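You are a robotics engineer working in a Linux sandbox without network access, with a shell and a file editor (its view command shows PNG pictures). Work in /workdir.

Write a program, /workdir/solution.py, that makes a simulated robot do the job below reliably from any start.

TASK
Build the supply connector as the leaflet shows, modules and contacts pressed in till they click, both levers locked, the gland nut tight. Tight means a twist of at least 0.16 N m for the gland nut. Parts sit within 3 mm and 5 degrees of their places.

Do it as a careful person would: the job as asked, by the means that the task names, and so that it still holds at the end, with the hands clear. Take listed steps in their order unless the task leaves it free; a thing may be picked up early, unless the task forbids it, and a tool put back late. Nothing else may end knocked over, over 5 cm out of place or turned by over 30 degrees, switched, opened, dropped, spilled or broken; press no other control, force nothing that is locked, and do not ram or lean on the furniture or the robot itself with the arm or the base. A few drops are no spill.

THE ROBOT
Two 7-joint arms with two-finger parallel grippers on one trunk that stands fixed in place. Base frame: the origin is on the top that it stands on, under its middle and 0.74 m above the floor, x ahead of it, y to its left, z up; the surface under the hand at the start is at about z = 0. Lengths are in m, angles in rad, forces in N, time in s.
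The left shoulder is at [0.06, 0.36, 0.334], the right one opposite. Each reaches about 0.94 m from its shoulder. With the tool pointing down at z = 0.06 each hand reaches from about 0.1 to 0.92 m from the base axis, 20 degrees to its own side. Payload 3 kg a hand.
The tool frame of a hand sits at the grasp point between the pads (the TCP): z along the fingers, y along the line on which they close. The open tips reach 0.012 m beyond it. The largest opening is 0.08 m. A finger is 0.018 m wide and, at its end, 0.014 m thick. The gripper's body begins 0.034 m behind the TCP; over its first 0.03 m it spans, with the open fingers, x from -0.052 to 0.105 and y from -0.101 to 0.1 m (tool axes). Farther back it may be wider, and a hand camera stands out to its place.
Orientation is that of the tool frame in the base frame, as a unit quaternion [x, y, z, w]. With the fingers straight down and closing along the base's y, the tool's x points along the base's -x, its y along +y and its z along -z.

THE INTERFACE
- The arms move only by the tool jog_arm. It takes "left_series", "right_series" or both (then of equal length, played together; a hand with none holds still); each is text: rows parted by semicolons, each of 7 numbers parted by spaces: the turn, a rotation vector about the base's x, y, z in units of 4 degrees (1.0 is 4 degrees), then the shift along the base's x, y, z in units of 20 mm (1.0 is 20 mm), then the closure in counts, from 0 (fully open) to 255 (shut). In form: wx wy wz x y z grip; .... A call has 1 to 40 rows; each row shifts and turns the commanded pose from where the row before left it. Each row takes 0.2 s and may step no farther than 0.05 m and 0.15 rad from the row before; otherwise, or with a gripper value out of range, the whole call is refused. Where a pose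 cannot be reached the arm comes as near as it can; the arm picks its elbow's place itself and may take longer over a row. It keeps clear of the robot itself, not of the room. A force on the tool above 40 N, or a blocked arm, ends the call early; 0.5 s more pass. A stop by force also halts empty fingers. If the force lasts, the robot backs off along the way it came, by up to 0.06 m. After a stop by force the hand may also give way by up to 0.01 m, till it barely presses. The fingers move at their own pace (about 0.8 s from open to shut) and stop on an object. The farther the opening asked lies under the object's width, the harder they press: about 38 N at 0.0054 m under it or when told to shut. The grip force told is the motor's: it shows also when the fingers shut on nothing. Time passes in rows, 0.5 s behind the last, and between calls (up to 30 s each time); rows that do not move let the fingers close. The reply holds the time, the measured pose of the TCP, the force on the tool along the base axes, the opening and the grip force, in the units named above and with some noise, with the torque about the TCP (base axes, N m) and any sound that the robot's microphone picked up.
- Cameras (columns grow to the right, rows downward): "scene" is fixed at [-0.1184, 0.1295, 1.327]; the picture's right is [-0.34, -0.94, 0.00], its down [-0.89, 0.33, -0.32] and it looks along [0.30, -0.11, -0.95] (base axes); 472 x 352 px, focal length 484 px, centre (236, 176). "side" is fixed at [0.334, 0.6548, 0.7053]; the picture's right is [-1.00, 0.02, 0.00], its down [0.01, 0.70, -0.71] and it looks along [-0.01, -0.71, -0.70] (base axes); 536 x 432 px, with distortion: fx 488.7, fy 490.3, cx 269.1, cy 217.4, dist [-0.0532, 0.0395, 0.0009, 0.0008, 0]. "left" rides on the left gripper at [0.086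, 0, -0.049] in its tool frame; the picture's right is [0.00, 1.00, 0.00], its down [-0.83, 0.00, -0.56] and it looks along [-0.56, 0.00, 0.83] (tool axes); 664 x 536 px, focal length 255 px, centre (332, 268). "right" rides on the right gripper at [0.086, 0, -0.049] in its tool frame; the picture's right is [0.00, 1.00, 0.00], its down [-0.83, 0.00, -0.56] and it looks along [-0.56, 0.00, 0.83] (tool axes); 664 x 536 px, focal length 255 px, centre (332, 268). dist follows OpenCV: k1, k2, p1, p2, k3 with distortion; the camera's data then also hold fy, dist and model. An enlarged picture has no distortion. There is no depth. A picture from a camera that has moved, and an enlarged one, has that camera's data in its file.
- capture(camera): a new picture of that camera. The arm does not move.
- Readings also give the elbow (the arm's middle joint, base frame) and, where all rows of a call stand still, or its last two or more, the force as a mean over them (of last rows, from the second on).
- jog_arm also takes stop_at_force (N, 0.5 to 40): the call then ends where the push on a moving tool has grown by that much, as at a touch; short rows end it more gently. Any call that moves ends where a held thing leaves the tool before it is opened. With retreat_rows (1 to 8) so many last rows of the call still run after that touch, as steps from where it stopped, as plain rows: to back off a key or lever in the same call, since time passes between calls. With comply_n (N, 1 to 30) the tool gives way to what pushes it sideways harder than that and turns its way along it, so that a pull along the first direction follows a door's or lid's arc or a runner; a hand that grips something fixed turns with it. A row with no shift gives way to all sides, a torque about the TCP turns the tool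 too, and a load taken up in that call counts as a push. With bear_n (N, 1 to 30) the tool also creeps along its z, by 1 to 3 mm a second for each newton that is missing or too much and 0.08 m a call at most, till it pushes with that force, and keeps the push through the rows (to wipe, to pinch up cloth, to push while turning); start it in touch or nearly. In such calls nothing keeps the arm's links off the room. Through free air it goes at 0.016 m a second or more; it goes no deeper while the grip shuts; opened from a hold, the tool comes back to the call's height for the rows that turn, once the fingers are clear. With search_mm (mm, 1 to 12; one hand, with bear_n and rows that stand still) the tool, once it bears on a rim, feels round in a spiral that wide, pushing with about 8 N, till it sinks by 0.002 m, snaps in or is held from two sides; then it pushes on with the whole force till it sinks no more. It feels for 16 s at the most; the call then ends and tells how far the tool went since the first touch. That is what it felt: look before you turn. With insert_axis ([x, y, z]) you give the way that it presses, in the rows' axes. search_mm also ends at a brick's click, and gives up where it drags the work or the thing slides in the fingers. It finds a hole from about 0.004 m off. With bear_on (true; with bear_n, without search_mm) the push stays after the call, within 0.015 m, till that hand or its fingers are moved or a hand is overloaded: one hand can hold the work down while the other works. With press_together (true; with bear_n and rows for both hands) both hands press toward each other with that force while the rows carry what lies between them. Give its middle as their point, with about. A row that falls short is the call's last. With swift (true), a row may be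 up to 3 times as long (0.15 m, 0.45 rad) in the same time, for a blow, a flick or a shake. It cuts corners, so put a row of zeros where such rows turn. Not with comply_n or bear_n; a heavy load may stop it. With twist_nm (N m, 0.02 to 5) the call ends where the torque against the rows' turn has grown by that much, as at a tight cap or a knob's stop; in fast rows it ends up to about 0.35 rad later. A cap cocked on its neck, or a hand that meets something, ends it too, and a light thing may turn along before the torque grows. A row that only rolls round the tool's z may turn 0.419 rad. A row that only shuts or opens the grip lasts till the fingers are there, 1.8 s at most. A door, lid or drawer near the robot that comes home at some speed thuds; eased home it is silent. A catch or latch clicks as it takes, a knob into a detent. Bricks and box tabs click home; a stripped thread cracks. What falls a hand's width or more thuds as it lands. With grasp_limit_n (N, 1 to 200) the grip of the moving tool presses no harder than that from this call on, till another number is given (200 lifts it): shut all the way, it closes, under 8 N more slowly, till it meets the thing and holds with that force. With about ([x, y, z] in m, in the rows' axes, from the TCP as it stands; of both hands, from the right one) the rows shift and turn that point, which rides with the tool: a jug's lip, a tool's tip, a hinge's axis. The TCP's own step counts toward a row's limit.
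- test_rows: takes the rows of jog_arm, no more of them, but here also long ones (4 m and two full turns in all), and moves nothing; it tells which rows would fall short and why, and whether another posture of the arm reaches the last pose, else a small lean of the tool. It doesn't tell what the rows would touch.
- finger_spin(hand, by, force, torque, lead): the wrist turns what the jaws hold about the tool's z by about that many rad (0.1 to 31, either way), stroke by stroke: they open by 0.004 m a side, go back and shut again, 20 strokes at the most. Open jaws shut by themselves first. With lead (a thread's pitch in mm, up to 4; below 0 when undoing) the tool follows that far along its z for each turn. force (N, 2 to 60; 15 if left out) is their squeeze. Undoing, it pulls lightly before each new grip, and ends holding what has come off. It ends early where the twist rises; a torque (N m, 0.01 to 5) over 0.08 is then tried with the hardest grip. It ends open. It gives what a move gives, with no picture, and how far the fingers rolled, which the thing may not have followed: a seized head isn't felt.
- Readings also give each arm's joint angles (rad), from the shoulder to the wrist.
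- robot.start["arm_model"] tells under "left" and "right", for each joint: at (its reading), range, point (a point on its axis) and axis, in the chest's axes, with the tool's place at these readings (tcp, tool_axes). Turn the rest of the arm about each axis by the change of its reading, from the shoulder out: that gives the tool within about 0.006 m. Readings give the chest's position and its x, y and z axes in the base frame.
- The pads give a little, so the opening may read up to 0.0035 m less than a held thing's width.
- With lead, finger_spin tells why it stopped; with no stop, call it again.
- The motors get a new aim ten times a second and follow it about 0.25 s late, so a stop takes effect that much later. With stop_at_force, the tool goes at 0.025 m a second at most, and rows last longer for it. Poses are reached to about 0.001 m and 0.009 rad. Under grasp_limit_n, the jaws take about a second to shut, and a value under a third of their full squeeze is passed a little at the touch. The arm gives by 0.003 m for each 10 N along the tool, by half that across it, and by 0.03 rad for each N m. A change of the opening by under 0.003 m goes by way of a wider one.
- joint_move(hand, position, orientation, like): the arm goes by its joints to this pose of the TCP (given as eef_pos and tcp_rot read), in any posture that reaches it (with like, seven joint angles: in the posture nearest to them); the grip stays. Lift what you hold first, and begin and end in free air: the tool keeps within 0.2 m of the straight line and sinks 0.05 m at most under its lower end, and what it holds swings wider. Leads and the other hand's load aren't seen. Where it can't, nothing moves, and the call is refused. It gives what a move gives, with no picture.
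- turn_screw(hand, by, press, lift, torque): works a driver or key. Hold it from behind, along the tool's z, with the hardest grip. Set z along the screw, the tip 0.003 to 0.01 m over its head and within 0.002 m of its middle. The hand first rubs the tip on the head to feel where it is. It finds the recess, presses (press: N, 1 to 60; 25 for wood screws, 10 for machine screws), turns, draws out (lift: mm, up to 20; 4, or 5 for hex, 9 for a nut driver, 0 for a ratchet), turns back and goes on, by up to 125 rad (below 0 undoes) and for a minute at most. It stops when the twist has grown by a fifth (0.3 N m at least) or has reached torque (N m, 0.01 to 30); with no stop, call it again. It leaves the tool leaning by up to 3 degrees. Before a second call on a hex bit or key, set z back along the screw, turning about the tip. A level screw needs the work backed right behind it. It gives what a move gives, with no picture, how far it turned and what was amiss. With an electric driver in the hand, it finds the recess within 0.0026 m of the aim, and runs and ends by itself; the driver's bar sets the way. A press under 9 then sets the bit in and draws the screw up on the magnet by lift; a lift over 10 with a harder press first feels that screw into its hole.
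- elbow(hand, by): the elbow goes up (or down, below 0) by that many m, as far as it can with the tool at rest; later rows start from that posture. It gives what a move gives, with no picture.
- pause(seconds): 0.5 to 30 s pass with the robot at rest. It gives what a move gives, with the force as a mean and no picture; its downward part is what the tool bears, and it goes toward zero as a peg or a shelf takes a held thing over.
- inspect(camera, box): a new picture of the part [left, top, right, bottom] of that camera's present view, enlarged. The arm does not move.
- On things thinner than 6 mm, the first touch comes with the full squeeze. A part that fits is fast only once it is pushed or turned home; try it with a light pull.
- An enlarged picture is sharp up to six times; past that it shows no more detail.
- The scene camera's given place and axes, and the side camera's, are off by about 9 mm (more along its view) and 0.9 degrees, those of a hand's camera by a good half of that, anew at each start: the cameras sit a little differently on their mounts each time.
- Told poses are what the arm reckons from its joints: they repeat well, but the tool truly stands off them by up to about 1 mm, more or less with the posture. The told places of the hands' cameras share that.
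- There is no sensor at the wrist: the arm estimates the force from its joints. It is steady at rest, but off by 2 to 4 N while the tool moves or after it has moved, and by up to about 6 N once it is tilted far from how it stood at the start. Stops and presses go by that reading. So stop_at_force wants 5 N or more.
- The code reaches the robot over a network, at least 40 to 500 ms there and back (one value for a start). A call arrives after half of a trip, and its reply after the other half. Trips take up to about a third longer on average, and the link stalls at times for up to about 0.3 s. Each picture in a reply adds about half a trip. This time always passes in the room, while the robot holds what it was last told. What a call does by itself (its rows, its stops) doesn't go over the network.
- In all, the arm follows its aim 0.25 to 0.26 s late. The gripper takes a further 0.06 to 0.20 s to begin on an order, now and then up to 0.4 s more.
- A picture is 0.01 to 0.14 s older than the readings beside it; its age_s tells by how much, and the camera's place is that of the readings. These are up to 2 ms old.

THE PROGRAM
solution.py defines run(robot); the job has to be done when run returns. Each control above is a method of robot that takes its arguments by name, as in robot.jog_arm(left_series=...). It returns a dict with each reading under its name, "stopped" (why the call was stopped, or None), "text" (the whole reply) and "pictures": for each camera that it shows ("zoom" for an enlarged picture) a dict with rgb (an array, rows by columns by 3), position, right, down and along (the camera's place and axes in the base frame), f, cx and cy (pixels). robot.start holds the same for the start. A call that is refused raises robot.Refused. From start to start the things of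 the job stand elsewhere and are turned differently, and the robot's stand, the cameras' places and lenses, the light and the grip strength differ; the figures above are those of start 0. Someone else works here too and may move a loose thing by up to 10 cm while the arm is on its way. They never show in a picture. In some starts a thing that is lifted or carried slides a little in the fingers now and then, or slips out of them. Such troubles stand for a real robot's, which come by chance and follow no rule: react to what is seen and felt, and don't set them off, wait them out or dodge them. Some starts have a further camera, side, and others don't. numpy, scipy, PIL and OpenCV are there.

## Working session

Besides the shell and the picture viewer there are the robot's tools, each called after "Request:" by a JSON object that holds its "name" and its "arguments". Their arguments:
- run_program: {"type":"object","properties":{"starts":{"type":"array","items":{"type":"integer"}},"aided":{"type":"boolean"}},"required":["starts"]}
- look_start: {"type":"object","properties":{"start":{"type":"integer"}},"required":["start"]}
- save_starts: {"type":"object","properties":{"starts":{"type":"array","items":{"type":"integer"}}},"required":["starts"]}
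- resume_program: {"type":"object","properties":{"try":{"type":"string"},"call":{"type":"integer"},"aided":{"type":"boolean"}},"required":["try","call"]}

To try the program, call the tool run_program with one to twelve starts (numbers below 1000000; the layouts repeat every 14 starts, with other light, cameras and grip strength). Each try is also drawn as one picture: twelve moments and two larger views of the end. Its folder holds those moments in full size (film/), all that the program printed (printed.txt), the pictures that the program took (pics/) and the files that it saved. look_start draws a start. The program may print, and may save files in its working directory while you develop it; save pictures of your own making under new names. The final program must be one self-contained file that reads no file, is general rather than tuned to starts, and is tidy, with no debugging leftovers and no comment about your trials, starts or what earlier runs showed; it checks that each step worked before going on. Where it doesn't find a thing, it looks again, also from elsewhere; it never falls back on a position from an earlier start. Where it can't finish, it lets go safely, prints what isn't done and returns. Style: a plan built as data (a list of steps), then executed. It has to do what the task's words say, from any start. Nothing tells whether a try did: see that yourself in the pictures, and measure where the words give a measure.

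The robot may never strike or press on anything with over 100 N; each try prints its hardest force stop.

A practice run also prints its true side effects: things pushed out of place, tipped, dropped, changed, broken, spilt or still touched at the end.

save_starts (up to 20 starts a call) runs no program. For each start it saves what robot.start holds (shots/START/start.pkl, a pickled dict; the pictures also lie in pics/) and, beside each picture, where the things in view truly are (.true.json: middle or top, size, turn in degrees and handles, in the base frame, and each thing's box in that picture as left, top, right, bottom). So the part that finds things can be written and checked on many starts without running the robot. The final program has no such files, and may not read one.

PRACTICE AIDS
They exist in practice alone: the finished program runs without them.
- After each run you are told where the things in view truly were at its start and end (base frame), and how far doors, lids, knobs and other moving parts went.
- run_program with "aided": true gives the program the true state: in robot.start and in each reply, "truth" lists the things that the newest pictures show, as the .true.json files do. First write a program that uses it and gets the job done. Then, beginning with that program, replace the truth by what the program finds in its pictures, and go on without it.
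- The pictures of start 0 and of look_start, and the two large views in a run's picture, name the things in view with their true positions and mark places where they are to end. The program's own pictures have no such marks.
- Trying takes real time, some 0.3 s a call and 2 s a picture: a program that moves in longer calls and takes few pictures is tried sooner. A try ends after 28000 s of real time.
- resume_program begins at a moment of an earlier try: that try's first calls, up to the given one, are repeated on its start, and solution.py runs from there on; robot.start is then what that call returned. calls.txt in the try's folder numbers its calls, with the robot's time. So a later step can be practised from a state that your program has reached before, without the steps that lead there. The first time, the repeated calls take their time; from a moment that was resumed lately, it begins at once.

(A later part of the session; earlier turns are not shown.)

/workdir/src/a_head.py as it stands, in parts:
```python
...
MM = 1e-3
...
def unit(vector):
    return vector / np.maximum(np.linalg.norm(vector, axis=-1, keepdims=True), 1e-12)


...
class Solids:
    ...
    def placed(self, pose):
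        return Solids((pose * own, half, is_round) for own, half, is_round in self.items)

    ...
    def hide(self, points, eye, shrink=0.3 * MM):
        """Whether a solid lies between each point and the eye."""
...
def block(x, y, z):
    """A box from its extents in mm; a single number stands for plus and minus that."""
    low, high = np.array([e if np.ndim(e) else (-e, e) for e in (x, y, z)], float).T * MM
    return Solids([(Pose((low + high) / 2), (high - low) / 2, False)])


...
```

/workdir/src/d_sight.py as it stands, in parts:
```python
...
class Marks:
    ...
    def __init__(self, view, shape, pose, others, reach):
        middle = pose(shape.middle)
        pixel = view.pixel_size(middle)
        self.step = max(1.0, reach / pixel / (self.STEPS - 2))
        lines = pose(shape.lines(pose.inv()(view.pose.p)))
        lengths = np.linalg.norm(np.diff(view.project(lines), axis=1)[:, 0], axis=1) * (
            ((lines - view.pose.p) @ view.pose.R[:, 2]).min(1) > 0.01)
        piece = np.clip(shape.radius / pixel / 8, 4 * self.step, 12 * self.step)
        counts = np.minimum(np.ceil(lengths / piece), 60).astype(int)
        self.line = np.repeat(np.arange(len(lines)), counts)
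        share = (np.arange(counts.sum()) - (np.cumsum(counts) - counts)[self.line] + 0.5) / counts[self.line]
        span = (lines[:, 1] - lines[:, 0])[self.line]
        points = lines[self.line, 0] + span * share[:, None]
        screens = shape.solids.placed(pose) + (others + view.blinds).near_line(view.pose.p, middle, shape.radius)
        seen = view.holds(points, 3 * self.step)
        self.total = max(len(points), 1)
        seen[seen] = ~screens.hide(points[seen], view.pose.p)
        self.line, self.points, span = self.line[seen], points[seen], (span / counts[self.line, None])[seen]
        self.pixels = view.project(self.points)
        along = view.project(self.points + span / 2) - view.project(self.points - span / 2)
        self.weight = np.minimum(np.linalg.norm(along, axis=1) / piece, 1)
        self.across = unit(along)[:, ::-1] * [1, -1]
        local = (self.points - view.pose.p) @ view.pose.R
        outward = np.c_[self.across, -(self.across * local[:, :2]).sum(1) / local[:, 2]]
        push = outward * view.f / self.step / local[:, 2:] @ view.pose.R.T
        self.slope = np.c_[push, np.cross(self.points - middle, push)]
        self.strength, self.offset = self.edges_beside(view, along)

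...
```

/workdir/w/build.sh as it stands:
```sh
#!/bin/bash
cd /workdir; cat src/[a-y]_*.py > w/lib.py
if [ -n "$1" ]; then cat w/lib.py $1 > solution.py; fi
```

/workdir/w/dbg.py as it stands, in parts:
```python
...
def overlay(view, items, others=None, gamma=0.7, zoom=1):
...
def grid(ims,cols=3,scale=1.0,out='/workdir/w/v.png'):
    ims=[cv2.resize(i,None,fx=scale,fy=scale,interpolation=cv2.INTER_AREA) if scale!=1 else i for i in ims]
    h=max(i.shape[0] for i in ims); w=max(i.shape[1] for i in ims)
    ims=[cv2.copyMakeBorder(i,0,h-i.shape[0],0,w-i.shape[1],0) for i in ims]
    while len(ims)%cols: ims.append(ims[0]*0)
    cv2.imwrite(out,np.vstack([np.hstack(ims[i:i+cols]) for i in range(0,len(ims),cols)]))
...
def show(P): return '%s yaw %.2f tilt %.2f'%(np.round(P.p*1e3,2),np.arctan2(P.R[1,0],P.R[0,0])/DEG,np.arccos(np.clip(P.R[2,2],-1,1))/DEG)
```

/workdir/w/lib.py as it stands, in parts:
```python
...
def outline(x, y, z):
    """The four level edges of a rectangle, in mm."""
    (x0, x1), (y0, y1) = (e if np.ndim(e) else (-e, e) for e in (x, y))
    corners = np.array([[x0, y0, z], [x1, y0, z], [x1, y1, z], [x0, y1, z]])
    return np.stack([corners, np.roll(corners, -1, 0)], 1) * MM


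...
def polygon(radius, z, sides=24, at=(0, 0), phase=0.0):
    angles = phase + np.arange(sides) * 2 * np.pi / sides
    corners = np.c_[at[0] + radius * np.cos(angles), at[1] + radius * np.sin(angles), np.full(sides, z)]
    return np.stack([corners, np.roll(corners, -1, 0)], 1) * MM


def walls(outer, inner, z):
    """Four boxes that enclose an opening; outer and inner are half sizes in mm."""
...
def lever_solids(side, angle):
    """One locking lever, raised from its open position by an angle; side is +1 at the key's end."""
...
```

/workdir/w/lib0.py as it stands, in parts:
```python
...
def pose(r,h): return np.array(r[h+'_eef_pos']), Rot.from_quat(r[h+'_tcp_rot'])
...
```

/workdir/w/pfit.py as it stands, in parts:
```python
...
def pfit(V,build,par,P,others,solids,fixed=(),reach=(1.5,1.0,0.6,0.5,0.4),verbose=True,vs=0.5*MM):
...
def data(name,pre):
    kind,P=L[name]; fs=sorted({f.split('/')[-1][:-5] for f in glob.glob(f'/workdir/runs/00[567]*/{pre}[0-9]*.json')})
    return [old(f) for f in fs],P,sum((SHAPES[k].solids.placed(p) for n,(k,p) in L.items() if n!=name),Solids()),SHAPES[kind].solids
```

View /workdir/w/v.png

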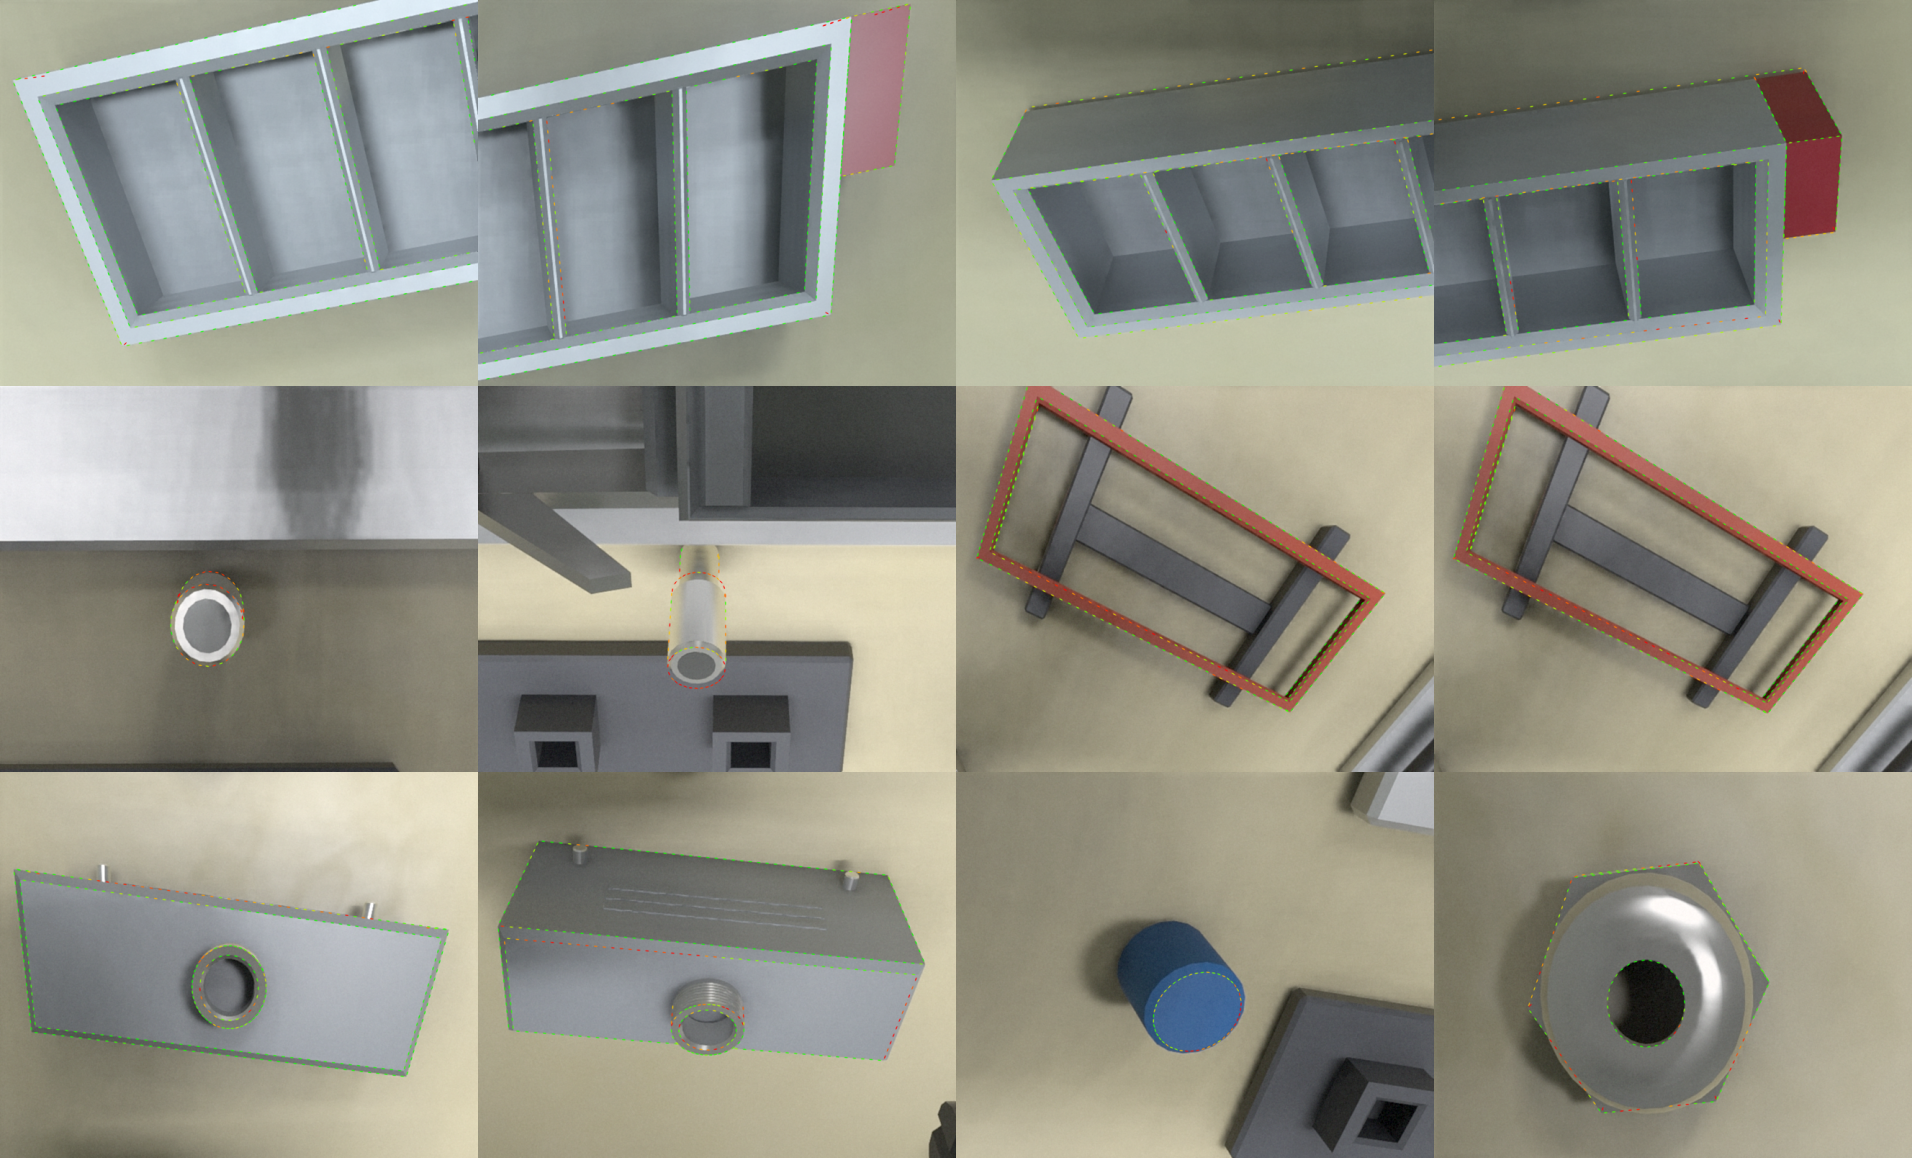

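```bash
cd /workdir; python - <<'E'
s=open('src/d_sight.py').read()
s=s.replace("seen[seen] = ~screens.hide(points[seen], view.pose.p)","seen[seen] = ~screens.hide(points[seen] + unit(view.pose.p - points[seen]) * 1.5 * MM, view.pose.p)")
open('src/d_sight.py','w').write(s)
E
w/build.sh; cd w; cat > t3.py <<'E'
from pfit import *
ims=[]
V,P,o,s=data('housing','base'); o=o+lever_solids(1,0)+lever_solids(-1,0) if 0 else o+(lever_solids(1,0)+lever_solids(-1,0)).placed(P)
def hs(pa,pb,pz,ta,tb,th,sa,sb,sz,ua,ub,uz,ca,cb,cz,wa,wb,wz,va,vb,ia,ib,iz,lx0,lx1,lw,lp,lz,sx,sy,sr,kx,ky,kz):
    e=[outline(pa,pb,0),outline(pa,pb,pz),outline(ta,tb,th),outline(sa,sb,th),outline(sa,sb,sz),outline(ua,ub,uz),outline(ca,cb,uz),outline(ca,cb,cz),outline(wa,wb,wz),outline(va,vb,wz),outline(ia,ib,iz),outline((kx,ia),(ky,ib),kz)]
    e+=[outline((lx0,lx1),(y-lw,y+lw),lz) for y in (np.arange(6)-2.5)*lp]
    e+=[polygon(sr,11,16,(i*sx,j*sy)) for i in (-1,1) for j in (-1,1)]
    return np.concatenate(e),()
par=dict(pa=60,pb=133,pz=8,ta=58.5,tb=131.5,th=10,sa=28.6,sb=82.6,sz=34,ua=26.6,ub=80.6,uz=36,ca=22.7,cb=76.4,cz=46,wa=22,wb=75.7,wz=47,va=21,vb=74.6,ia=20,ib=73.6,iz=45.5,lx0=-50.8,lx1=-42.1,lw=8.65,lp=20.67,lz=10.2,sx=48.5,sy=120,sr=4.5,kx=1,ky=65.6,kz=46)
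S,Ps=pfit(V,hs,par,P,o,s)
print([i for i,v in enumerate(V)][:1],show(Ps[0]))
for i in (4,5,6,8,9,13): ims.append(overlay(V[i],[(S,Ps[i])],o,gamma=.6))
grid(ims,3,.96)
E
python t3.py
```

```text
pa=60.12(0.06) pb=133.00(0.50) pz=7.68(0.21) ta=58.73(0.04) tb=133.92(0.09) th=9.51(0.10) sa=29.06(0.02) sb=82.70(0.06) sz=33.57(0.08) ua=27.05(0.02) ub=80.78(0.07) uz=35.73(0.08) ca=23.06(0.02) cb=76.70(0.06) cz=47.20(0.08) wa=23.06(0.02) wb=75.35(0.06) wz=47.31(0.08) va=19.99(0.02) vb=75.35(0.06) ia=19.98(0.02) ib=73.61(0.06) iz=47.42(0.08) lx0=-51.23(0.05) lx1=-42.36(0.04) lw=8.66(0.03) lp=20.64(0.03) lz=9.70(0.11) sx=48.05(0.07) sy=120.39(0.09) sr=4.07(0.04) kx=0.90(0.09) ky=65.56(0.07) kz=47.44(0.11) | share 0.67 mean view shift [-0.   -0.    0.09] sd [0.23 0.13 0.22]
[0] [2.553e+02 1.976e+01 2.300e-01] yaw 0.16 tilt 0.03
```

View /workdir/w/v.png

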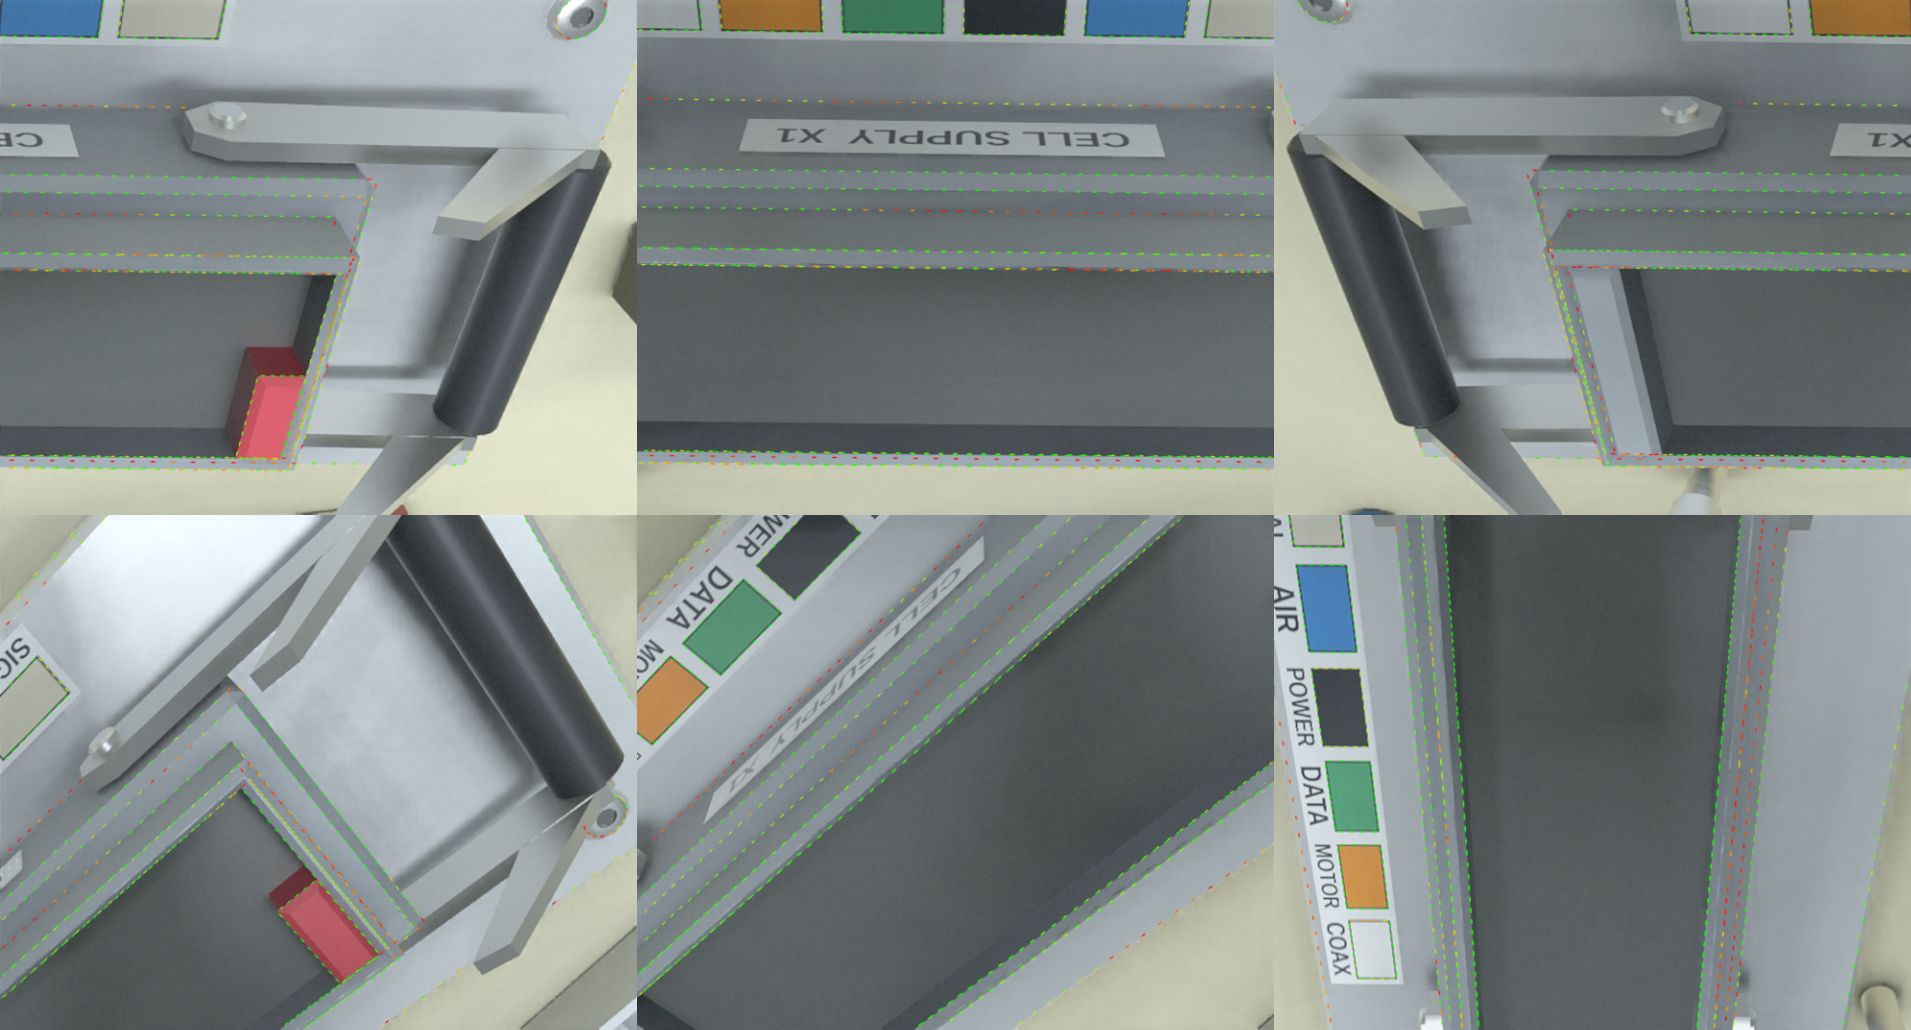

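```bash
cd /workdir/w; cat > t3.py <<'E'
from pfit import *
ims=[]
V,P,o,s=data('housing','base'); o=o+(lever_solids(1,0)+lever_solids(-1,0)).placed(P)
s=block(60,135,(0,9))+block(29,82.6,(0,34))+block(27,80.6,(0,36))+walls((23,76.6),(20,73.6),(36,47.5))+block((1,20),(65.6,73.6),(36,48))+block(20,(-73.6,-65.6),(36,48))
def hs(pa,pb,pz,ta,tb,th,sa,sb,sz,ua,ub,uz,ca,cb,cz,wa,wb,wz,ia,ib,iz,lx0,lx1,lw,lp,lz,kx,ky,kz,fz,fy,fyz,la,lb,lc):
    e=[outline(pa,pb,0),outline(pa,pb,pz),outline(ta,tb,th),outline(sa,sb,th),outline(sa,sb,sz),outline(ua,ub,uz),outline(ca,cb,uz),outline(ca,cb,cz),outline(wa,wb,wz),outline(ia,(-fy,ib),iz),outline((kx,ia),(ky,ib),kz),outline(ia,(-fy,ib),fz)]
    e+=[outline((lx0,lx1),(y-lw,y+lw),lz) for y in (np.arange(6)-2.5)*lp]
    return np.concatenate(e),()
par=dict(pa=60,pb=135.4,pz=8.2,ta=58.6,tb=134,th=9.7,sa=29,sb=82.6,sz=34,ua=27,ub=80.6,uz=36,ca=23,cb=76.6,cz=47.5,wa=21.5,wb=75.1,wz=49,ia=20,ib=73.6,iz=47.5,lx0=-51.2,lx1=-42.4,lw=8.65,lp=20.6,lz=10,kx=1,ky=65.6,kz=47.5,fz=36,fy=65.6,fyz=0,la=0,lb=0,lc=0)
S,Ps=pfit(V,hs,par,P,o,s,fixed=('fyz','la','lb','lc'))
for i in (1,2,7,16,20,24): ims.append(overlay(V[i],[(S,Ps[i])],o,gamma=.6))
grid(ims,3,.96)
E
python t3.py
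```

```text
pa=60.06(0.05) pb=134.55(0.11) pz=7.98(0.14) ta=58.67(0.05) tb=133.82(0.10) th=9.70(0.12) sa=29.03(0.02) sb=82.57(0.07) sz=33.73(0.11) ua=27.03(0.02) ub=80.65(0.07) uz=35.91(0.11) ca=23.03(0.02) cb=76.63(0.06) cz=47.35(0.10) wa=21.15(0.02) wb=74.66(0.07) wz=49.00(0.10) ia=19.97(0.02) ib=73.49(0.07) iz=47.58(0.10) lx0=-51.18(0.05) lx1=-42.32(0.04) lw=8.66(0.03) lp=20.63(0.03) lz=9.92(0.14) kx=0.89(0.09) ky=65.46(0.08) kz=47.67(0.13) fz=37.42(0.12) fy=65.45(0.07) | share 0.65 mean view shift [0.   0.   0.05] sd [0.26 0.1  0.27]
```

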